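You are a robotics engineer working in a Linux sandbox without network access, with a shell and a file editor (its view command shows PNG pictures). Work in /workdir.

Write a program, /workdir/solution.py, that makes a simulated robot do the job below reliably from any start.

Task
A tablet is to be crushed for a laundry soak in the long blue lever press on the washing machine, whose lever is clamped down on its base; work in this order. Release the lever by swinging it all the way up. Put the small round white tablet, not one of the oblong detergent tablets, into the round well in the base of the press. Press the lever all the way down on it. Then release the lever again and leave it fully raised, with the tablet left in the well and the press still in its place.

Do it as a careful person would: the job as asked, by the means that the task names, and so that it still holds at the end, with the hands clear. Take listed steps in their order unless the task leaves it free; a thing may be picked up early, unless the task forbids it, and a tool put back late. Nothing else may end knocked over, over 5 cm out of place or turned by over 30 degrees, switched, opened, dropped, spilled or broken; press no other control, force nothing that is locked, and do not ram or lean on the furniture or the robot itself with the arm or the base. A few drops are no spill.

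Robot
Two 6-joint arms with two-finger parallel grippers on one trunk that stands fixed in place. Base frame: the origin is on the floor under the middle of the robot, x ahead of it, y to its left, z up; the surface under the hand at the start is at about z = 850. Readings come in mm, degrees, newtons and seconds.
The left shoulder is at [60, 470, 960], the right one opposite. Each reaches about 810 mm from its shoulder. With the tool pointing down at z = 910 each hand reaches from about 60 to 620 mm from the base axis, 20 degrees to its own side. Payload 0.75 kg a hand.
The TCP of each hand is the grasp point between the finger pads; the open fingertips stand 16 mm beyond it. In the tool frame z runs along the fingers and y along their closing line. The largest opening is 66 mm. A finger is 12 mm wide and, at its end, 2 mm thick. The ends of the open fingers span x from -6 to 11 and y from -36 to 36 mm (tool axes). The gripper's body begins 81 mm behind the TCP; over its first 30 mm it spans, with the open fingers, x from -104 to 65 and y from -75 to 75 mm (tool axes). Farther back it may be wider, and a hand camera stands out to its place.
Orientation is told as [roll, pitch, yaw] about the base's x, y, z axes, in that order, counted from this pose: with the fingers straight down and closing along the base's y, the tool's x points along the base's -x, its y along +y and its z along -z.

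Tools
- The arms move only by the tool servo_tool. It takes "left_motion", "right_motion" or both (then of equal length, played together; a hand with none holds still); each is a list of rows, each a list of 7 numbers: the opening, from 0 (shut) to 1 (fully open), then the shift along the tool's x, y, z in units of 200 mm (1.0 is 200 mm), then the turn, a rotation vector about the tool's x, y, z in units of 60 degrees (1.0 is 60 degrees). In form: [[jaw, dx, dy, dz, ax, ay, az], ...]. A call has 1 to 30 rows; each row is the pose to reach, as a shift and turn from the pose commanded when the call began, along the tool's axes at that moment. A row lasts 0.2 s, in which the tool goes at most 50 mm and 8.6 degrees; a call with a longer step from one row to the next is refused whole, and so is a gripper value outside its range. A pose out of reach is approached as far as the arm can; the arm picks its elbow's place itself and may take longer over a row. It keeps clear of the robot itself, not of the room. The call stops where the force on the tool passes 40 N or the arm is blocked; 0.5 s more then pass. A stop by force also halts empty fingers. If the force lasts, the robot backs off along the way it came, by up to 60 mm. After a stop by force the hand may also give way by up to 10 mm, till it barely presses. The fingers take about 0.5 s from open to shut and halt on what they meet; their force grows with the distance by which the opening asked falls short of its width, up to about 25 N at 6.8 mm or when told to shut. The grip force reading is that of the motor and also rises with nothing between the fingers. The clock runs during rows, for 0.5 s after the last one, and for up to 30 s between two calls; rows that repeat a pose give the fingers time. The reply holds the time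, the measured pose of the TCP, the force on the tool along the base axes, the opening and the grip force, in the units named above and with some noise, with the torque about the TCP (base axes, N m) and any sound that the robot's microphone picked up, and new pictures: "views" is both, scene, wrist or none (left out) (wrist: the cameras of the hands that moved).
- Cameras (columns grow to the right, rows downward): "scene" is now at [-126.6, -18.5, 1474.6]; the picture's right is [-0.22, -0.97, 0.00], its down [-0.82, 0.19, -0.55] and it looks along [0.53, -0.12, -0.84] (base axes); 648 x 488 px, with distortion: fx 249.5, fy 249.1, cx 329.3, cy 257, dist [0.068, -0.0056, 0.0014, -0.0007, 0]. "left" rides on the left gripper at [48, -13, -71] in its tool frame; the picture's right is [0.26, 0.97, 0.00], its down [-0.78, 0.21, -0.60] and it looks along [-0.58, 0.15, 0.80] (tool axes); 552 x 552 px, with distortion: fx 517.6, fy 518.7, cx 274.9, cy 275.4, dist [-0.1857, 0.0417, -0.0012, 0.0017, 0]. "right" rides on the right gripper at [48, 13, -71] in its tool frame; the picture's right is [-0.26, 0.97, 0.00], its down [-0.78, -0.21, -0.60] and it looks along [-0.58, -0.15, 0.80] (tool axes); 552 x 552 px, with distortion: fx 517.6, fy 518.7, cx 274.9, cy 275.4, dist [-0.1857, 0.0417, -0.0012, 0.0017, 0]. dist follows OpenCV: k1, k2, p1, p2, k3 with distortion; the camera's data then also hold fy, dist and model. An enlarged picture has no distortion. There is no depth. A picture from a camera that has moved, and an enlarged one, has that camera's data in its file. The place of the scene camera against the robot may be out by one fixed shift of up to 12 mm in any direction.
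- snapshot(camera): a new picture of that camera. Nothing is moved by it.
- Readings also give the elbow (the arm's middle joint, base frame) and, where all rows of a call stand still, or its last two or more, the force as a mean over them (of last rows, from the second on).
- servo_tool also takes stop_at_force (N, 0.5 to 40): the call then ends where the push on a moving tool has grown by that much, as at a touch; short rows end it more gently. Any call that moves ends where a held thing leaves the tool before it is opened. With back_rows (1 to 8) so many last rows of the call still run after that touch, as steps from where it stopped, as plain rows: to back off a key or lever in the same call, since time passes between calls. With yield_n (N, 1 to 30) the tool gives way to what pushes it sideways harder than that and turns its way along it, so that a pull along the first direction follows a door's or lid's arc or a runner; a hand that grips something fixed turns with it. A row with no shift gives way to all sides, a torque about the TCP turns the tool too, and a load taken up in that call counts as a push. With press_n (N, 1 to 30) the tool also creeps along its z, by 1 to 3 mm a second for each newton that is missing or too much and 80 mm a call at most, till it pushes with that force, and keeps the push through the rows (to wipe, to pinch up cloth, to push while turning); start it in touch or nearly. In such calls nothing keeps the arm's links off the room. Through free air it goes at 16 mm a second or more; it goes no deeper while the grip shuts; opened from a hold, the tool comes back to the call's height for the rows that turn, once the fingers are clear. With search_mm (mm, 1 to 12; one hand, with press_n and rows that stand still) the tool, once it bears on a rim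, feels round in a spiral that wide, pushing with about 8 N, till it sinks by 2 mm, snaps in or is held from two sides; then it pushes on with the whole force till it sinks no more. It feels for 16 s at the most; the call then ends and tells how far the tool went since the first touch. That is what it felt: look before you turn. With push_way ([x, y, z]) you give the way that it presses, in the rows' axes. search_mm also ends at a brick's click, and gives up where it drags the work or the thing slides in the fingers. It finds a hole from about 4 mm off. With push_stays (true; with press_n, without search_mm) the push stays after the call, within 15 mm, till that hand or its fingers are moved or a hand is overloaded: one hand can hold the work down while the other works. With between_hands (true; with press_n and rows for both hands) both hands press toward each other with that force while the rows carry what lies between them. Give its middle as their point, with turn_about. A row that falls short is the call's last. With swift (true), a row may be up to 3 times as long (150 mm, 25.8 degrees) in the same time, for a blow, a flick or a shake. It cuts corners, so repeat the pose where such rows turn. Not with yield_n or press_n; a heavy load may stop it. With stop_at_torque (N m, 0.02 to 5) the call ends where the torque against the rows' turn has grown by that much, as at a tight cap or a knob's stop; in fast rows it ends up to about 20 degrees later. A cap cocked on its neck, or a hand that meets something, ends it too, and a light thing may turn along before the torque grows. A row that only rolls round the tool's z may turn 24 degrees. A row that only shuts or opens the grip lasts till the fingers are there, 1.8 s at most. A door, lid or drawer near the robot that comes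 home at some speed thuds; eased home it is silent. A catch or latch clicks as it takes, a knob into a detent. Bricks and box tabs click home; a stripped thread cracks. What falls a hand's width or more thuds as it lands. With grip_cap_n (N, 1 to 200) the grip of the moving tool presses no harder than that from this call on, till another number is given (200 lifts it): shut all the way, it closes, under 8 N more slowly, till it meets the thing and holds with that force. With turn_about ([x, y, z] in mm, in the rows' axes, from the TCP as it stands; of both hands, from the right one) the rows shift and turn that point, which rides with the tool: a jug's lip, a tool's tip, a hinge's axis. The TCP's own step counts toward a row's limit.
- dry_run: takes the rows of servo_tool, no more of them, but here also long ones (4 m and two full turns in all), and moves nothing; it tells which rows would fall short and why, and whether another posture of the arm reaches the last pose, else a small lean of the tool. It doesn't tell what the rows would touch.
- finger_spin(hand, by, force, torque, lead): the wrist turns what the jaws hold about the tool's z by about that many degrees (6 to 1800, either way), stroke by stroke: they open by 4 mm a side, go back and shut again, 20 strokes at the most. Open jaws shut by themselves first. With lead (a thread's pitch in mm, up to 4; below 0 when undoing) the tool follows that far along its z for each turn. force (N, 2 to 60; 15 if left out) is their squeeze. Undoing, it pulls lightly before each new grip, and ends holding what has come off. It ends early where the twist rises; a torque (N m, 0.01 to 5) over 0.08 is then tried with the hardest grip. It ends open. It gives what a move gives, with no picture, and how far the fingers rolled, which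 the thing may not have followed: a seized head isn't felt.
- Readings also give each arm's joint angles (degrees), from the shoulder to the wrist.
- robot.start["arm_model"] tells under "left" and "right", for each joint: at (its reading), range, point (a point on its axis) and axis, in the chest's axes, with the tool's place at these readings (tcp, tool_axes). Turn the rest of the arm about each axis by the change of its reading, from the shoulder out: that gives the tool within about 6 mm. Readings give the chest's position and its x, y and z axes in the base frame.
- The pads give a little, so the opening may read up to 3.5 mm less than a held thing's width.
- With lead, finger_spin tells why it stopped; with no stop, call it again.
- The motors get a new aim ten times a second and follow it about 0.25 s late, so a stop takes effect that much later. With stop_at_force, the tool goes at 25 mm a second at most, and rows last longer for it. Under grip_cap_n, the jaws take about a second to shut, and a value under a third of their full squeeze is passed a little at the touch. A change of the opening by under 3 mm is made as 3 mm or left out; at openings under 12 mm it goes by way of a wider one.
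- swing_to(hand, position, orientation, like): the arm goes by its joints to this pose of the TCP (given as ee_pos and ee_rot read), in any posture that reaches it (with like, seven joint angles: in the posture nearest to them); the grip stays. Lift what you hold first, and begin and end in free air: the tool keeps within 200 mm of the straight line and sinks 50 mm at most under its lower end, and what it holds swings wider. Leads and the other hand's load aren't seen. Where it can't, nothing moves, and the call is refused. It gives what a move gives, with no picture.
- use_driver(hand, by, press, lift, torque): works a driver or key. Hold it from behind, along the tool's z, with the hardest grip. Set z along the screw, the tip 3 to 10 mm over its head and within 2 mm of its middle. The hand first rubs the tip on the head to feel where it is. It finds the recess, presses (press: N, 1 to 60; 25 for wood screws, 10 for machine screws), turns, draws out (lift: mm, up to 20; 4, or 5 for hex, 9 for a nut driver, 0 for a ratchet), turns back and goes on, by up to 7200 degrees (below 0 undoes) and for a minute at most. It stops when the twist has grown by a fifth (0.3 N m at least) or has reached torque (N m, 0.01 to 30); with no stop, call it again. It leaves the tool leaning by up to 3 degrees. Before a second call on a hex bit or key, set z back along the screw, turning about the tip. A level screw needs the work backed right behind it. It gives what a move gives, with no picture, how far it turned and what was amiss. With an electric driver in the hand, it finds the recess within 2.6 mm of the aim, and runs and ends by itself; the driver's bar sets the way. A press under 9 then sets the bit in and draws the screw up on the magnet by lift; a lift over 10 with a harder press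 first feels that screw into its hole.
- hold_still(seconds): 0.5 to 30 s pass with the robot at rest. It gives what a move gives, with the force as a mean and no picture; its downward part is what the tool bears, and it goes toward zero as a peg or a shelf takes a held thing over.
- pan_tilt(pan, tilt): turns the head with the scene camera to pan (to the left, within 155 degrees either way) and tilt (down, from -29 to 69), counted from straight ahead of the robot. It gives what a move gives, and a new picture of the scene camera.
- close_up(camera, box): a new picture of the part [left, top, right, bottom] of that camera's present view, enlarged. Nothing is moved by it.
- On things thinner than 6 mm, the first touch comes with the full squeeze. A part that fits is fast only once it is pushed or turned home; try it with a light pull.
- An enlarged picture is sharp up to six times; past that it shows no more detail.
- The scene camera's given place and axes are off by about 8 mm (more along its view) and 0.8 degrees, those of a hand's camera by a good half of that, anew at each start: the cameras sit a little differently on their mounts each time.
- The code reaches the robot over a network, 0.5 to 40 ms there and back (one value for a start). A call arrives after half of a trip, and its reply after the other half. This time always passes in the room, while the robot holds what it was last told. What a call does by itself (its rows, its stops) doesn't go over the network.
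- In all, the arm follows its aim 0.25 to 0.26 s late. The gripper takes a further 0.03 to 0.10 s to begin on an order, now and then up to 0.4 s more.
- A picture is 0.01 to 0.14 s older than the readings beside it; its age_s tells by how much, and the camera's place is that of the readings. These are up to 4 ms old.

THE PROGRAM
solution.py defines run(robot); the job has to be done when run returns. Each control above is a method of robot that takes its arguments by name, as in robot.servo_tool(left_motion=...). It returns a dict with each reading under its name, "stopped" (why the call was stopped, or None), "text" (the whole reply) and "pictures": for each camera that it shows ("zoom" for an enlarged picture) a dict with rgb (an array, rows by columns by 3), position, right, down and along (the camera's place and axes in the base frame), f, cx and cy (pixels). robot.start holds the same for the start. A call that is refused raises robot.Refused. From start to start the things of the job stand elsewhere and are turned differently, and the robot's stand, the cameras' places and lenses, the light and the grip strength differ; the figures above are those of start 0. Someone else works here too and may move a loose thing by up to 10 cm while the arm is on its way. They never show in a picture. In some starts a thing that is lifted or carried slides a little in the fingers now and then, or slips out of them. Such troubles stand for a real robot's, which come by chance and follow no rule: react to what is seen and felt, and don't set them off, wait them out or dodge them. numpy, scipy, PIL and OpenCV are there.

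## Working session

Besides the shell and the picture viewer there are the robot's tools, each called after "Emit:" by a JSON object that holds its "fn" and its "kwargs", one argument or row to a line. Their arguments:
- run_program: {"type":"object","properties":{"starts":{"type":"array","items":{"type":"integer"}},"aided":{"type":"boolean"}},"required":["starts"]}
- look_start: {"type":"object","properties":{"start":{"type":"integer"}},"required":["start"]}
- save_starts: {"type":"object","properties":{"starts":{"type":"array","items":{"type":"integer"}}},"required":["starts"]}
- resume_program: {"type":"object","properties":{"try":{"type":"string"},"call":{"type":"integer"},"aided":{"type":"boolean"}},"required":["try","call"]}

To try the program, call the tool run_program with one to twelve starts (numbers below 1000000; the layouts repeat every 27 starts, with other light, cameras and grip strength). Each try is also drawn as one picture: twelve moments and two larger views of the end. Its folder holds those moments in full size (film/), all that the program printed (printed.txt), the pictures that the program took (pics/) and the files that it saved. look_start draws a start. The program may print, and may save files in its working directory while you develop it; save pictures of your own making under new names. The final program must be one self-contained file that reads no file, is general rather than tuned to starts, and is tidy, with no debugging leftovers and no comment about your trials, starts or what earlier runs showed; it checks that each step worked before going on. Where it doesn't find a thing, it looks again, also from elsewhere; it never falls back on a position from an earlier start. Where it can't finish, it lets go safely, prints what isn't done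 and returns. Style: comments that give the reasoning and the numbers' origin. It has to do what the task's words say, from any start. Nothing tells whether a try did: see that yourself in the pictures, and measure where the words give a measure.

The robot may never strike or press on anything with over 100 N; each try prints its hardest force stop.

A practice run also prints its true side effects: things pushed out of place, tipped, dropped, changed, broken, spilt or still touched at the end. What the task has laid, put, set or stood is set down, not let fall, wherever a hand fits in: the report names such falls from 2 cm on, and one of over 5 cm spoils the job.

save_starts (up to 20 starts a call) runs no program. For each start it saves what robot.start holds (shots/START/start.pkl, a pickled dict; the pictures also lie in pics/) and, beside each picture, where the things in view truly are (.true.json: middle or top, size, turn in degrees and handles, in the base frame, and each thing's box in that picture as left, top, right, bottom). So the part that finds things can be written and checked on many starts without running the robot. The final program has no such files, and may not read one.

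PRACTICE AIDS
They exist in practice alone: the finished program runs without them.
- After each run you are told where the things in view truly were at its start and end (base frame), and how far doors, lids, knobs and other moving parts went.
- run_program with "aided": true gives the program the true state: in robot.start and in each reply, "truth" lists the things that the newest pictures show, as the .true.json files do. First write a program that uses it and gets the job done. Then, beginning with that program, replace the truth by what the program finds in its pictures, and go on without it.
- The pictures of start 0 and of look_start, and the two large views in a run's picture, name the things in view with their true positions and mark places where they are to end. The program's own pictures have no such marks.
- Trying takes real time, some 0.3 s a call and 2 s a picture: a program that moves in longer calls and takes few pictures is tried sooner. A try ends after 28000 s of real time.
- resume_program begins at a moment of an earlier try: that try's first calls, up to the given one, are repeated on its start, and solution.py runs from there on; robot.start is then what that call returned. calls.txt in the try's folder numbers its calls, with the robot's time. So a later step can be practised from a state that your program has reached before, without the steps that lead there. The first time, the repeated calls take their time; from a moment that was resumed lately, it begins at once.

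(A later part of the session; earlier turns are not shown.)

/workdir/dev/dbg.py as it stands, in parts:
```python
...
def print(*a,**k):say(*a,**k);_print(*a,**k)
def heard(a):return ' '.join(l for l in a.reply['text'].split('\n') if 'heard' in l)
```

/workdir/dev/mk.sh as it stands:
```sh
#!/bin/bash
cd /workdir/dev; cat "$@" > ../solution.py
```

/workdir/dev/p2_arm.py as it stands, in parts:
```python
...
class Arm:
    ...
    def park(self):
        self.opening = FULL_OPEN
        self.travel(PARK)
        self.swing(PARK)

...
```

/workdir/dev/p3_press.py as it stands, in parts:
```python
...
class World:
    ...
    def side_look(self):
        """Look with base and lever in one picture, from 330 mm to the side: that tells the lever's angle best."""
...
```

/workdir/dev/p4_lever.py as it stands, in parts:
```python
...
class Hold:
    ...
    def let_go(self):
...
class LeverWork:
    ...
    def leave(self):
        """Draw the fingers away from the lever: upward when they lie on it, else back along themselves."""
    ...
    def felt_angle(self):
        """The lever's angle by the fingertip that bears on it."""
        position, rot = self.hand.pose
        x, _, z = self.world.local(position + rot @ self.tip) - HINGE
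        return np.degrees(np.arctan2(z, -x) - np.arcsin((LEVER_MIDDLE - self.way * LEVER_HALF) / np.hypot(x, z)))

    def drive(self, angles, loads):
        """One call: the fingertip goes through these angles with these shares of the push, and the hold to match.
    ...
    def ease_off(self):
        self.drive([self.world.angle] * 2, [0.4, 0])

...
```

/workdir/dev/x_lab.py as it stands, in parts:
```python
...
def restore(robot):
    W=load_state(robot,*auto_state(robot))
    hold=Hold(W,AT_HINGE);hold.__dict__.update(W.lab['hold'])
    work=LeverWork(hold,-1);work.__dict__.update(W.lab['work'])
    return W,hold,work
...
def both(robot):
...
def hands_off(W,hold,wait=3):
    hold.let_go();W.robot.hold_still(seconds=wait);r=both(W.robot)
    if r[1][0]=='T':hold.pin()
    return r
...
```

Emit:
{"fn": "resume_program", "kwargs": {
  "try": "130_start42",
  "call": 181,
  "aided": true
}}

```text
start 42: the program ran to its end; ended at 254 s after 68 calls; force stops 0; side effects: tablet broken; picture: runs/131_start42/film.png
truly, at the start (base frame, mm): crusher lever middle [437.0, 43.0, 885.0], turned to 0.0 degrees (shut -100.0, open 0.0); tablet middle [430.0, -77.0, 879.0], turned 90.0 degrees; pill crusher top [470.0, 43.0, 863.0], turned -90.0 degrees; gall soap bar middle [430.0, -77.0, 863.0], turned 90.0 degrees; button middle [450.0, 143.0, 852.0], turned 90.0 degrees; pill crusher middle [440.0, 43.0, 872.0], turned -90.0 degrees; washing machine program dial middle [299.0, -65.0, 776.0], turned to -0.0 degrees (shut 0.0, open 315.0); washing machine soap drawer middle [390.0, 116.0, 770.0], slid to 0.0 (shut 0.0, open 200.0); sponge middle [500.0, -280.0, 866.0]; washing machine power button middle [307.0, -220.0, 760.0], slid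 to -0.0 (shut 0.0, open 2.0); tumble dryer start button middle [287.0, 305.0, 760.0], slid to -0.0 (shut 0.0, open 2.0); dosing cup middle [600.0, 183.0, 880.0], turned 90.0 degrees
truly, at the end (base frame, mm): crusher lever middle [443.0, 43.0, 900.0], turned to -9.9 degrees (shut -100.0, open 0.0); pill crusher top [474.0, 43.0, 863.0], turned -89.0 degrees; pill crusher middle [444.0, 43.0, 872.0], turned -89.0 degrees; button middle [450.0, 143.0, 852.0], turned 90.0 degrees; gall soap bar middle [431.0, -75.0, 863.0], turned 90.0 degrees; dosing cup middle [600.0, 183.0, 880.0], turned 90.0 degrees; washing machine program dial middle [299.0, -65.0, 776.0], turned to -0.0 degrees (shut 0.0, open 315.0); washing machine soap drawer middle [390.0, 116.0, 770.0], slid to 0.0 (shut 0.0, open 200.0); cleaning cloth middle [468.0, 402.0, 853.0], its own corners [[579.0, 288.0, 854.0], [584.0, 505.0, 853.0], [364.0, 512.0, 854.0], [359.0, 294.0, 853.0]], 100% lying open; laundry liquid bottle middle [700.0, 63.0, 959.0], turned -90.0 degrees; bottle cap middle [700.0, 63.0, 1063.0], turned -90.0 degrees; tumble dryer start button middle [287.0, 305.0, 760.0], slid to -0.0 (shut 0.0, open 2.0); tumble dryer power button middle [287.0, 410.0, 760.0], slid to -0.0 (shut 0.0, open 2.0); face cloth middle [728.0, 402.0, 853.0], its own corners [[827.0, 298.0, 853.0], [833.0, 496.0, 854.0], [634.0, 502.0, 854.0], [628.0, 305.0, 854.0]], 100% lying open; sponge middle [500.0, -280.0, 866.0]; washer tap middle [833.0, 0.0, 1020.0], turned to 90.0 degrees (shut 0.0, open 90.0)
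truly, parts that move: crusher lever turns from -100 (shut) to 0 (open) degrees: 0 at the start, -100 to 0 on the way, -9.9 at the end; washing machine program dial turns from 0 (shut) to 315 (open) degrees: -0 at the start, -0 to -0 on the way, -0 at the end; washing machine soap drawer slides from 0 (shut) to 200 (open) mm: 0 at the start, 0 to 0 on the way, 0 at the end; washing machine power button slides from 0 (shut) to 2 (open) mm: -0 at the start, -0 to -0 on the way, -0 at the end; tumble dryer start button slides from 0 (shut) to 2 (open) mm: -0 at the start, -0 to -0 on the way, -0 at the end; tumble dryer power button slides from 0 (shut) to 2 (open) mm: -0 at the start, -0 to -0 on the way, -0 at the end; washing machine start button slides from 0 (shut) to 2 (open) mm: -0 at the start, -0 to -0 on the way, -0 at the end; washer tap turns from 0 (shut) to 90 (open) degrees: 90 at the start, 90 to 90 on the way, 90 at the end
x0.5 -10.5 T30,0/2 ; x1.0 -10.5 T30,0/3 ; x1.2 -10.4 T30,0/3 ; x1.5 -10.3 T30,0/4 ; x1.8 -10.1 T30,0/5 ; x2.1 -10.1 T30,0/5 ; x2.6 -10.0 T30,0/5 ; x2.9 -10.0 T30,0/5 ; x3.3 -10.0 T31,0/5 ; x3.6 -9.9 T31,0/5 ; x4.0 -9.9 T31,0/5 ; x4.3 -9.8 T31,-1/5 ; x4.8 -9.7 T31,-1/5 ; x5.2 -9.7 T31,-1/5 ; x5.4 -9.7 T31,-1/5 ; x5.5 -9.2 BROKEN heard: crash; 
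(-9.9, 'BROKEN')  (-9.9, 'BROKEN')
```

Emit:
{"fn": "resume_program", "kwargs": {
  "try": "127_start39",
  "call": 182,
  "aided": true
}}

```text
start 39: the program ran to its end; ended at 244 s after 52 calls; force stops 1, the hardest at 40 N; side effects: tablet broken; picture: runs/132_start39/film.png
truly, at the start (base frame, mm): crusher lever middle [471.0, 0.0, 885.0], turned to 0.0 degrees (shut -100.0, open 0.0); tablet middle [464.0, -120.0, 879.0], turned 90.0 degrees; pill crusher top [504.0, 0.0, 863.0], turned -90.0 degrees; gall soap bar middle [464.0, -120.0, 863.0], turned 90.0 degrees; button middle [484.0, 100.0, 852.0], turned 90.0 degrees; pill crusher middle [474.0, 0.0, 872.0], turned -90.0 degrees; washing machine program dial middle [299.0, -65.0, 776.0], turned to -0.0 degrees (shut 0.0, open 315.0); sponge middle [500.0, -280.0, 866.0]; washing machine soap drawer middle [390.0, 116.0, 770.0], slid to 0.0 (shut 0.0, open 200.0); washing machine power button middle [307.0, -220.0, 760.0], slid to -0.0 (shut 0.0, open 2.0); tumble dryer start button middle [287.0, 305.0, 760.0], slid to -0.0 (shut 0.0, open 2.0); washing machine start button middle [307.0, -325.0, 760.0], slid to -0.0 (shut 0.0, open 2.0)
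truly, at the end (base frame, mm): crusher lever middle [475.0, 4.0, 904.0], turned to -13.1 degrees (shut -100.0, open 0.0); pill crusher middle [476.0, 4.0, 872.0], turned -89.0 degrees; button middle [484.0, 100.0, 852.0], turned 90.0 degrees; gall soap bar middle [464.0, -117.0, 863.0], turned 90.0 degrees; dosing cup middle [634.0, 140.0, 880.0], turned 90.0 degrees; washing machine program dial middle [299.0, -65.0, 776.0], turned to -0.0 degrees (shut 0.0, open 315.0); washing machine soap drawer middle [390.0, 116.0, 770.0], slid to 0.0 (shut 0.0, open 200.0); cleaning cloth middle [468.0, 402.0, 853.0], its own corners [[579.0, 288.0, 854.0], [584.0, 505.0, 853.0], [364.0, 512.0, 854.0], [359.0, 294.0, 853.0]], 100% lying open; laundry liquid bottle middle [734.0, 20.0, 959.0], turned -90.0 degrees; washing machine power button middle [307.0, -220.0, 760.0], slid to -0.0 (shut 0.0, open 2.0); bottle cap middle [734.0, 20.0, 1063.0], turned -90.0 degrees; sponge middle [500.0, -280.0, 866.0]; tumble dryer start button middle [287.0, 305.0, 760.0], slid to -0.0 (shut 0.0, open 2.0); face cloth middle [728.0, 402.0, 853.0], its own corners [[827.0, 298.0, 853.0], [833.0, 496.0, 854.0], [634.0, 502.0, 854.0], [628.0, 305.0, 854.0]], 100% lying open; washing machine start button middle [307.0, -325.0, 760.0], slid to -0.0 (shut 0.0, open 2.0); washer tap middle [833.0, 0.0, 1020.0], turned to 90.0 degrees (shut 0.0, open 90.0)
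truly, parts that move: crusher lever turns from -100 (shut) to 0 (open) degrees: 0 at the start, -100 to 0 on the way, -13.1 at the end; washing machine program dial turns from 0 (shut) to 315 (open) degrees: -0 at the start, -0 to -0 on the way, -0 at the end; washing machine soap drawer slides from 0 (shut) to 200 (open) mm: 0 at the start, 0 to 0 on the way, 0 at the end; washing machine power button slides from 0 (shut) to 2 (open) mm: -0 at the start, -0 to -0 on the way, -0 at the end; tumble dryer start button slides from 0 (shut) to 2 (open) mm: -0 at the start, -0 to -0 on the way, -0 at the end; washing machine start button slides from 0 (shut) to 2 (open) mm: -0 at the start, -0 to -0 on the way, -0 at the end; tumble dryer power button slides from 0 (shut) to 2 (open) mm: -0 at the start, -0 to -0 on the way, -0 at the end; spray bottle trigger turns from 0 (shut) to 20 (open) degrees: -0 at the start, -0 to -0 on the way, -0 at the end
x0.5 -10.1 T30,-1/2 ; x0.8 -10.0 T30,-1/3 ; x1.0 -9.9 T30,-1/4 ; x1.4 -9.8 T30,0/5 ; x1.7 -9.8 T29,0/5 ; x2.2 -9.7 T29,0/5 ; x2.5 -9.7 T29,0/5 ; x2.9 -9.6 T29,0/5 ; x3.2 -9.6 T29,0/5 ; x3.6 -9.6 T29,0/5 ; x7.2 -12.8 BROKEN ; 
(-13.1, 'BROKEN')  (-13.1, 'BROKEN')
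```

Emit:
{"fn": "resume_program", "kwargs": {
  "try": "130_start67",
  "call": 190,
  "aided": true
}}

```text
start 67: the program ran to its end; ended at 244 s after 47 calls; force stops 0; side effects: tablet broken; picture: runs/133_start67/film.png
truly, at the start (base frame, mm): crusher lever middle [448.0, 0.0, 885.0], turned to 0.0 degrees (shut -100.0, open 0.0); tablet middle [441.0, -120.0, 879.0], turned 90.0 degrees; pill crusher top [481.0, 0.0, 863.0], turned -90.0 degrees; gall soap bar middle [441.0, -120.0, 863.0], turned 90.0 degrees; button middle [461.0, 100.0, 852.0], turned 90.0 degrees; pill crusher middle [451.0, 0.0, 872.0], turned -90.0 degrees; washing machine program dial middle [349.0, -65.0, 776.0], turned to -0.0 degrees (shut 0.0, open 315.0); washing machine power button middle [357.0, -220.0, 760.0], slid to -0.0 (shut 0.0, open 2.0); washing machine soap drawer middle [440.0, 116.0, 770.0], slid to 0.0 (shut 0.0, open 200.0); sponge middle [550.0, -280.0, 866.0]; dosing cup middle [611.0, 140.0, 880.0], turned 90.0 degrees; tumble dryer start button middle [337.0, 305.0, 760.0], slid to -0.0 (shut 0.0, open 2.0)
truly, at the end (base frame, mm): crusher lever middle [452.0, -1.0, 901.0], turned to -10.8 degrees (shut -100.0, open 0.0); pill crusher top [483.0, -1.0, 863.0], turned -89.0 degrees; pill crusher middle [453.0, -1.0, 872.0], turned -89.0 degrees; gall soap bar middle [441.0, -115.0, 863.0], turned 90.0 degrees; button middle [461.0, 100.0, 852.0], turned 90.0 degrees; washing machine program dial middle [349.0, -65.0, 776.0], turned to -0.0 degrees (shut 0.0, open 315.0); dosing cup middle [611.0, 140.0, 880.0], turned 90.0 degrees; washing machine soap drawer middle [440.0, 116.0, 770.0], slid to 0.0 (shut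 0.0, open 200.0); cleaning cloth middle [518.0, 402.0, 853.0], its own corners [[629.0, 288.0, 854.0], [634.0, 505.0, 853.0], [414.0, 512.0, 854.0], [409.0, 294.0, 853.0]], 100% lying open; laundry liquid bottle middle [711.0, 20.0, 959.0], turned -90.0 degrees; bottle cap middle [711.0, 20.0, 1063.0], turned -90.0 degrees; tumble dryer start button middle [337.0, 305.0, 760.0], slid to -0.0 (shut 0.0, open 2.0); sponge middle [550.0, -280.0, 866.0]; tumble dryer power button middle [337.0, 410.0, 760.0], slid to -0.0 (shut 0.0, open 2.0); face cloth middle [778.0, 402.0, 853.0], its own corners [[877.0, 298.0, 853.0], [883.0, 496.0, 854.0], [684.0, 502.0, 854.0], [678.0, 305.0, 854.0]], 100% lying open; tablet tub middle [731.0, -200.0, 872.0], turned 90.0 degrees
truly, parts that move: crusher lever turns from -100 (shut) to 0 (open) degrees: 0 at the start, -100 to 0 on the way, -10.8 at the end; washing machine program dial turns from 0 (shut) to 315 (open) degrees: -0 at the start, -0 to -0 on the way, -0 at the end; washing machine power button slides from 0 (shut) to 2 (open) mm: -0 at the start, -0 to -0 on the way, -0 at the end; washing machine soap drawer slides from 0 (shut) to 200 (open) mm: 0 at the start, 0 to 0 on the way, 0 at the end; tumble dryer start button slides from 0 (shut) to 2 (open) mm: -0 at the start, -0 to -0 on the way, -0 at the end; tumble dryer power button slides from 0 (shut) to 2 (open) mm: -0 at the start, -0 to -0 on the way, -0 at the end; washing machine start button slides from 0 (shut) to 2 (open) mm: -0 at the start, -0 to -0 on the way, -0 at the end; washer tap turns from 0 (shut) to 90 (open) degrees: 90 at the start, 90 to 90 on the way, 90 at the end
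x0.5 -11.0 T32,0/2 ; x0.7 -10.8 T32,0/2 ; x1.1 -10.8 T32,0/2 ; x1.4 -10.6 T32,0/3 ; x1.7 -10.5 T32,0/3 ; x1.8 -10.3 T32,0/4 ; x2.2 -10.3 T32,0/4 ; x2.5 -10.2 T31,0/4 ; x2.7 -10.0 T31,0/4 ; x3.0 -9.9 T31,0/5 ; x3.3 -9.8 BROKEN heard: crash; 
(-10.8, 'BROKEN')  (-10.8, 'BROKEN')
```

```bash
cd /workdir/dev; cat > e76.py <<'EOF'
def run(robot):
    W,hold,work=restore(robot);robot=W.robot
    aim=W.aim;c=None
    for level in (1.3,1.7,2.1,2.5,2.9,3.3,3.7):
        s=''
        for k in range(30):
            aim-=.4;ok=work.drive([aim]*2,[1,1]);h=heard(W.right)
            x=W.angle-aim-W.free
            if x>level-.2 or not ok or h:break
        r=both(robot);s+=f'x{x:.1f} {r[0]} {r[1]} {h}'
        work.drive([W.angle]*8,[.9,.8,.7,.6,.5,.35,.2,0]);r=both(robot);s+=f' | off {r[0]} {r[1]}'
        r=hands_off(W,hold);print(s,r[1])
        if r[1] in('POWDER','BROKEN') or not ok or h:return
        aim=W.angle-W.free+1.6
        work.drive([aim]*8,[.1,.25,.4,.55,.7,.85,1,1])
EOF
./mk.sh p1_geo.py p2_arm.py p3_press.py p4_lever.py p5_tablet.py p6_main.py dbg.py h55.py x_pulse.py x_lab.py e76.py
```

```text
(no output)
```

Emit:
{"fn": "resume_program", "kwargs": {
  "try": "127_start39",
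  "call": 182,
  "aided": true
}}

```text
start 39: the program ran to its end; ended at 470 s after 341 calls; force stops 1, the hardest at 40 N; side effects: tablet broken; picture: runs/134_start39/film.png
truly, at the start (base frame, mm): crusher lever middle [471.0, 0.0, 885.0], turned to 0.0 degrees (shut -100.0, open 0.0); tablet middle [464.0, -120.0, 879.0], turned 90.0 degrees; pill crusher top [504.0, 0.0, 863.0], turned -90.0 degrees; gall soap bar middle [464.0, -120.0, 863.0], turned 90.0 degrees; button middle [484.0, 100.0, 852.0], turned 90.0 degrees; pill crusher middle [474.0, 0.0, 872.0], turned -90.0 degrees; washing machine program dial middle [299.0, -65.0, 776.0], turned to -0.0 degrees (shut 0.0, open 315.0); sponge middle [500.0, -280.0, 866.0]; washing machine soap drawer middle [390.0, 116.0, 770.0], slid to 0.0 (shut 0.0, open 200.0); washing machine power button middle [307.0, -220.0, 760.0], slid to -0.0 (shut 0.0, open 2.0); tumble dryer start button middle [287.0, 305.0, 760.0], slid to -0.0 (shut 0.0, open 2.0); washing machine start button middle [307.0, -325.0, 760.0], slid to -0.0 (shut 0.0, open 2.0)
truly, at the end (base frame, mm): crusher lever middle [476.0, 1.0, 899.0], turned to -9.5 degrees (shut -100.0, open 0.0); tablet middle [-10700.0, 58800.0, -59997.0], turned 101.0 degrees; pill crusher top [507.0, 1.0, 863.0], turned -90.0 degrees; pill crusher middle [477.0, 1.0, 872.0], turned -90.0 degrees; button middle [484.0, 100.0, 852.0], turned 90.0 degrees; gall soap bar middle [464.0, -117.0, 863.0], turned 90.0 degrees; washing machine program dial middle [299.0, -65.0, 776.0], turned to -0.0 degrees (shut 0.0, open 315.0); dosing cup middle [634.0, 140.0, 880.0], turned 90.0 degrees; washing machine soap drawer middle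 [390.0, 116.0, 770.0], slid to 0.0 (shut 0.0, open 200.0); cleaning cloth middle [468.0, 402.0, 853.0], its own corners [[579.0, 288.0, 854.0], [584.0, 505.0, 853.0], [364.0, 512.0, 854.0], [359.0, 294.0, 853.0]], 100% lying open; washing machine power button middle [307.0, -220.0, 760.0], slid to -0.0 (shut 0.0, open 2.0); laundry liquid bottle middle [734.0, 20.0, 959.0], turned -90.0 degrees; bottle cap middle [734.0, 20.0, 1063.0], turned -90.0 degrees; sponge middle [500.0, -280.0, 866.0]; tumble dryer start button middle [287.0, 305.0, 760.0], slid to -0.0 (shut 0.0, open 2.0); face cloth middle [728.0, 402.0, 853.0], its own corners [[827.0, 298.0, 853.0], [833.0, 496.0, 854.0], [634.0, 502.0, 854.0], [628.0, 305.0, 854.0]], 100% lying open
truly, parts that move: crusher lever turns from -100 (shut) to 0 (open) degrees: 0 at the start, -11.9 to 0 on the way, -9.5 at the end; washing machine program dial turns from 0 (shut) to 315 (open) degrees: -0 at the start, -0 to -0 on the way, -0 at the end; washing machine soap drawer slides from 0 (shut) to 200 (open) mm: 0 at the start, 0 to 0 on the way, 0 at the end; washing machine power button slides from 0 (shut) to 2 (open) mm: -0 at the start, -0 to -0 on the way, -0 at the end; tumble dryer start button slides from 0 (shut) to 2 (open) mm: -0 at the start, -0 to -0 on the way, -0 at the end; washing machine start button slides from 0 (shut) to 2 (open) mm: -0 at the start, -0 to -0 on the way, -0 at the end; washer tap turns from 0 (shut) to 90 (open) degrees: 90 at the start, 90 to 90 on the way, 90 at the end
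x1.4 -9.8 T?  | off -10.2 T? T?
x1.5 -9.5 T?  | off -9.9 T? T?
x2.0 -9.1 T?  | off -9.6 T? T?
x2.5 -8.8 T?  | off -9.3 T? T?
x2.7 -8.5 T?  | off -11.6 T? T?
x3.1 -9.2 T?  | off -9.8 T? T?
x3.8 -8.9 T?  | off -9.5 T? BROKEN
```

Emit:
{"fn": "resume_program", "kwargs": {
  "try": "130_start43",
  "call": 176,
  "aided": true
}}

```text
start 43: the program ran to its end; ended at 300 s after 103 calls; force stops 0; side effects: none; picture: runs/135_start43/film.png
truly, at the start (base frame, mm): crusher lever middle [472.0, -50.0, 885.0], turned to 0.0 degrees (shut -100.0, open 0.0); tablet middle [465.0, -170.0, 879.0], turned 90.0 degrees; pill crusher top [505.0, -50.0, 863.0], turned -90.0 degrees; gall soap bar middle [465.0, -170.0, 863.0], turned 90.0 degrees; cleaning cloth middle [468.0, 352.0, 853.0], its own corners [[579.0, 238.0, 854.0], [584.0, 455.0, 853.0], [364.0, 462.0, 854.0], [359.0, 244.0, 853.0]], 100% lying open; pill crusher middle [475.0, -50.0, 872.0], turned -90.0 degrees; face cloth middle [438.0, 632.0, 853.0], its own corners [[537.0, 528.0, 853.0], [543.0, 725.0, 853.0], [344.0, 732.0, 853.0], [338.0, 535.0, 853.0]], 100% lying open; sponge middle [500.0, -330.0, 866.0]; tumble dryer program dial middle [279.0, 515.0, 776.0], turned to -0.0 degrees (shut 0.0, open 315.0); washing machine program dial middle [299.0, -115.0, 776.0], turned to -0.0 degrees (shut 0.0, open 315.0); washing machine power button middle [307.0, -270.0, 760.0], slid to -0.0 (shut 0.0, open 2.0); tumble dryer power button middle [287.0, 360.0, 760.0], slid to -0.0 (shut 0.0, open 2.0); button middle [485.0, 50.0, 852.0], turned 90.0 degrees; washing machine start button middle [307.0, -375.0, 760.0], slid to -0.0 (shut 0.0, open 2.0)
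truly, at the end (base frame, mm): crusher lever middle [469.0, -49.0, 900.0], turned to -10.0 degrees (shut -100.0, open 0.0); pill crusher top [500.0, -48.0, 863.0], turned -90.0 degrees; pill crusher middle [470.0, -49.0, 872.0], turned -90.0 degrees; button middle [485.0, 50.0, 852.0], turned 90.0 degrees; gall soap bar middle [467.0, -168.0, 863.0], turned 90.0 degrees; washing machine program dial middle [299.0, -115.0, 776.0], turned to -0.0 degrees (shut 0.0, open 315.0); dosing cup middle [635.0, 90.0, 880.0], turned 90.0 degrees; washing machine soap drawer middle [390.0, 66.0, 770.0], slid to 0.0 (shut 0.0, open 200.0); cleaning cloth middle [468.0, 352.0, 853.0], its own corners [[579.0, 238.0, 854.0], [584.0, 455.0, 853.0], [364.0, 462.0, 854.0], [359.0, 244.0, 853.0]], 100% lying open; washing machine power button middle [307.0, -270.0, 760.0], slid to -0.0 (shut 0.0, open 2.0); laundry liquid bottle middle [735.0, -30.0, 959.0], turned -90.0 degrees; bottle cap middle [735.0, -30.0, 1063.0], turned -90.0 degrees; sponge middle [500.0, -330.0, 866.0]; tumble dryer start button middle [287.0, 255.0, 760.0], slid to -0.0 (shut 0.0, open 2.0); face cloth middle [728.0, 352.0, 853.0], its own corners [[827.0, 248.0, 853.0], [833.0, 446.0, 854.0], [634.0, 452.0, 854.0], [628.0, 255.0, 854.0]], 100% lying open; washing machine start button middle [307.0, -375.0, 760.0], slid to -0.0 (shut 0.0, open 2.0)
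truly, parts that move: crusher lever turns from -100 (shut) to 0 (open) degrees: 0 at the start, -100 to 0 on the way, -10 at the end; tumble dryer program dial turns from 0 (shut) to 315 (open) degrees: -0 at the start, -0 to -0 on the way, -0 at the end; washing machine program dial turns from 0 (shut) to 315 (open) degrees: -0 at the start, -0 to -0 on the way, -0 at the end; washing machine power button slides from 0 (shut) to 2 (open) mm: -0 at the start, -0 to -0 on the way, -0 at the end; tumble dryer power button slides from 0 (shut) to 2 (open) mm: -0 at the start, -0 to -0 on the way, -0 at the end; washing machine start button slides from 0 (shut) to 2 (open) mm: -0 at the start, -0 to -0 on the way, -0 at the end; tumble dryer start button slides from 0 (shut) to 2 (open) mm: -0 at the start, -0 to -0 on the way, -0 at the end; washing machine soap drawer slides from 0 (shut) to 200 (open) mm: 0 at the start, 0 to 0 on the way, 0 at the end
x1.1 -10.6 T31,1/2  | off -10.7 T31,1/1 T30,0/1
x1.6 -10.2 T29,2/2  | off -10.3 T30,1/1 T29,1/1
x2.1 -9.5 T28,1/3  | off -10.0 T28,1/1 POWDER
```

```bash
cd /workdir/dev; cat > e77.py <<'EOF'
def run(robot):
    W,hold,work=restore(robot);robot=W.robot
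    aim=W.aim
    for k in range(30):
        aim-=.4;ok=work.drive([aim]*2,[1,1]);h=heard(W.right)
        x=W.angle-aim-W.free
        if x>1.9 or not ok or h:break
    print(f'x{x:.1f}',both(robot),h,f'{W.angle:.2f}')
    work.ease_off();print('off',both(robot),f'{work.felt_angle():.2f}')
    hold.let_go();robot.hold_still(seconds=4);print('left off',both(robot),f'{work.felt_angle():.2f}')
    work.leave();robot.hold_still(seconds=4)
    with suppress(Slip):W.side_look()
    print('both off',both(robot))
    W.right.park();W.left.park();robot.hold_still(seconds=20);print('parked',both(robot))
EOF
./mk.sh p1_geo.py p2_arm.py p3_press.py p4_lever.py p5_tablet.py p6_main.py dbg.py h55.py x_pulse.py x_lab.py e77.py
```

```text
(no output)
```

Emit:
{"fn": "resume_program", "kwargs": {
  "try": "127_start39",
  "call": 182,
  "aided": true
}}

```text
start 39: the program ran to its end; ended at 284 s after 54 calls; force stops 0; side effects: none; picture: runs/136_start39/film.png
truly, at the start (base frame, mm): crusher lever middle [471.0, 0.0, 885.0], turned to 0.0 degrees (shut -100.0, open 0.0); tablet middle [464.0, -120.0, 879.0], turned 90.0 degrees; pill crusher top [504.0, 0.0, 863.0], turned -90.0 degrees; gall soap bar middle [464.0, -120.0, 863.0], turned 90.0 degrees; button middle [484.0, 100.0, 852.0], turned 90.0 degrees; pill crusher middle [474.0, 0.0, 872.0], turned -90.0 degrees; washing machine program dial middle [299.0, -65.0, 776.0], turned to -0.0 degrees (shut 0.0, open 315.0); sponge middle [500.0, -280.0, 866.0]; washing machine soap drawer middle [390.0, 116.0, 770.0], slid to 0.0 (shut 0.0, open 200.0); washing machine power button middle [307.0, -220.0, 760.0], slid to -0.0 (shut 0.0, open 2.0); tumble dryer start button middle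 [287.0, 305.0, 760.0], slid to -0.0 (shut 0.0, open 2.0); washing machine start button middle [307.0, -325.0, 760.0], slid to -0.0 (shut 0.0, open 2.0)
truly, at the end (base frame, mm): crusher lever middle [474.0, 4.0, 900.0], turned to -10.2 degrees (shut -100.0, open 0.0); sponge middle [500.0, -280.0, 866.0]; cleaning cloth middle [468.0, 402.0, 853.0], its own corners [[579.0, 288.0, 854.0], [584.0, 505.0, 853.0], [364.0, 512.0, 854.0], [359.0, 294.0, 853.0]], 100% lying open; gall soap bar middle [464.0, -117.0, 863.0], turned 90.0 degrees; button middle [484.0, 100.0, 852.0], turned 90.0 degrees; dosing cup middle [634.0, 140.0, 880.0], turned 90.0 degrees; washing machine start button middle [307.0, -325.0, 760.0], slid to -0.0 (shut 0.0, open 2.0); tumble dryer start button middle [287.0, 305.0, 760.0], slid to -0.0 (shut 0.0, open 2.0); washing machine power button middle [307.0, -220.0, 760.0], slid to -0.0 (shut 0.0, open 2.0); spray bottle trigger middle [840.0, -263.0, 1075.0], turned to -0.0 degrees (shut 0.0, open 20.0); pill crusher middle [475.0, 4.0, 872.0], turned -88.0 degrees; bottle cap middle [734.0, 20.0, 1063.0], turned -90.0 degrees; tumble dryer power button middle [287.0, 410.0, 760.0], slid to -0.0 (shut 0.0, open 2.0); washing machine soap drawer middle [390.0, 116.0, 770.0], slid to 0.0 (shut 0.0, open 200.0); detergent tablet middle [733.0, -230.0, 861.0], turned 102.0 degrees; face cloth middle [728.0, 402.0, 853.0], its own corners [[827.0, 298.0, 853.0], [833.0, 496.0, 854.0], [634.0, 502.0, 854.0], [628.0, 305.0, 854.0]], 100% lying open
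truly, parts that move: crusher lever turns from -100 (shut) to 0 (open) degrees: 0 at the start, -11.9 to 0 on the way, -10.2 at the end; washing machine program dial turns from 0 (shut) to 315 (open) degrees: -0 at the start, -0 to -0 on the way, -0 at the end; washing machine soap drawer slides from 0 (shut) to 200 (open) mm: 0 at the start, 0 to 0 on the way, 0 at the end; washing machine power button slides from 0 (shut) to 2 (open) mm: -0 at the start, -0 to -0 on the way, -0 at the end; tumble dryer start button slides from 0 (shut) to 2 (open) mm: -0 at the start, -0 to -0 on the way, -0 at the end; washing machine start button slides from 0 (shut) to 2 (open) mm: -0 at the start, -0 to -0 on the way, -0 at the end; washer tap turns from 0 (shut) to 90 (open) degrees: 90 at the start, 90 to 90 on the way, 90 at the end; tumble dryer power button slides from 0 (shut) to 2 (open) mm: -0 at the start, -0 to -0 on the way, -0 at the end
x2.1 (-9.7, 'T?')  10.50
off (-10.2, 'T?') 12.55
left off (-10.2, 'T?') 12.70
both off (-10.2, 'T?')
parked (-10.2, 'T?')
```

```bash
cd /workdir/dev; cat fake.py | head -40; cat t_reach.py | head -50; grep -n "out of reach" -B8 ../runs/121_start38/log.txt | head -30
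```

```text
# kinematic stand-in: records hand poses of the whole plan, reports reach and clearance
exec(open('/workdir/dev/coll.py').read())
exec(open('/workdir/dev/p4_lever.py').read())
import os
if os.path.exists('/workdir/dev/p5_tablet.py'):exec(open('/workdir/dev/p5_tablet.py').read())
tru=lambda w:''
say=note=keep=mark=heard=trutab=lambda *a:''
LOG=[];TAG=['']
_strain=Arm.strain
Arm.strain=lambda s,q,*a,**k:np.zeros(6)
DRAG=DRAG*0;SAG=SAG*0
def play(moves,**o):
    A=list(moves);T=0
    for step in np.stack([moves[a] for a in A],axis=1):
        n=1
        for a,c in zip(A,step):
            (p0,r0),(p1,r1)=a.forward(a.q),a.forward(c);n=max(n,int(max(np.linalg.norm(p1-p0)/48,np.linalg.norm(rotvec(r1@r0.T))/8.3))+1)
        T+=.2*n
        for a,c in zip(A,step):a.q=a.command=c;a.width=a.opening
        LOG.append((TAG[0],W.angle,{s:(a.q.copy(),a.opening) for s,a in arms.items()},[a.side for a in A]))
    TIME[0]+=T+.5
    return True
TIME=[0]
def _swing(s,q):s.q=s.command=q;TIME[0]+=1
Arm.swing=_swing
def _look(s,arm,angle_spread=1,view=None):TIME[0]+=1.5
World.look=_look
def setup(c,hd=0):
    global W
    LOG.clear();TIME[0]=0
    W=World(robot);arms.update(left=W.left,right=W.right)
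    for a in arms.values():a.q=a.command=PARK.copy();a.opening=66
    W.state[:3]=[*c,hd];W.set_home();W.friction=3300
    return W
HC={}
def hpts(sign,w):
    k=(sign,round(w))
    if k not in HC:
        P=hand(sign,w,5.);HC[k]=(np.vstack(list(P.values())),np.concatenate([[n]*len(v) for n,v in P.items()]))
    return HC[k]
exec(open('/workdir/dev/fake.py').read())
for c in[(475,-50),(490,3),(462,50),(500,3),(400,-50),(383,0),(401,50)]:
  for yaw in(-10,0,12):
    out=''
    for a0 in(70,80,90,97):
        W=setup(c,yaw);W.angle=a0;h=Hold(W,AT_FRONT);w=LeverWork(h,1);R=W.right
        try:q=R.posture_for(*w.stance())
        except Slip:out+=f' | {a0}: no stance';continue
        q0=q.copy();last=a0
        for a in np.arange(a0,112,1.):
            try:q=R.pivot(q,w.tip,w.contact(a,R.forward(q)[1]),W.frame()[1][:,1]);last=a
            except Slip:break
        z=R.forward(q)[1][:,2]
        out+=f' | {a0}->{last:.0f} e{q0[2]:.0f} w{q0[4]:.0f}>{q[4]:.0f} h{np.degrees(np.arctan2(z[1],z[0])):.0f} d{np.degrees(np.arcsin(-z[2])):.0f}'
    print(c,yaw,out)
print(W.right.limits)
44- e1 n2 L-8.8 
45-pin [49.1 27.1 13.3]
46->8.5 felt 9.41 f1879 H[ 0.2  0.2 -0.7] F12,26 L-8.4 P389,-2/-1 
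47-    test felt 9.41 L-8.4 T[411.0, -1.0, 869.0]/3 
48- e1.5 n2 L-8.8 
49-pin [50.9 27.5 12.7]
50->8.5 felt 8.36 f1879 H[-0.1  0.4 -0.5] F9,27 L-7.3 P389,-2/-1 
51-    test felt 8.36 L-7.3 T[-24700.0, 40800.0, -99997.0]/0 
52:the lever is out of reach; looking again
```

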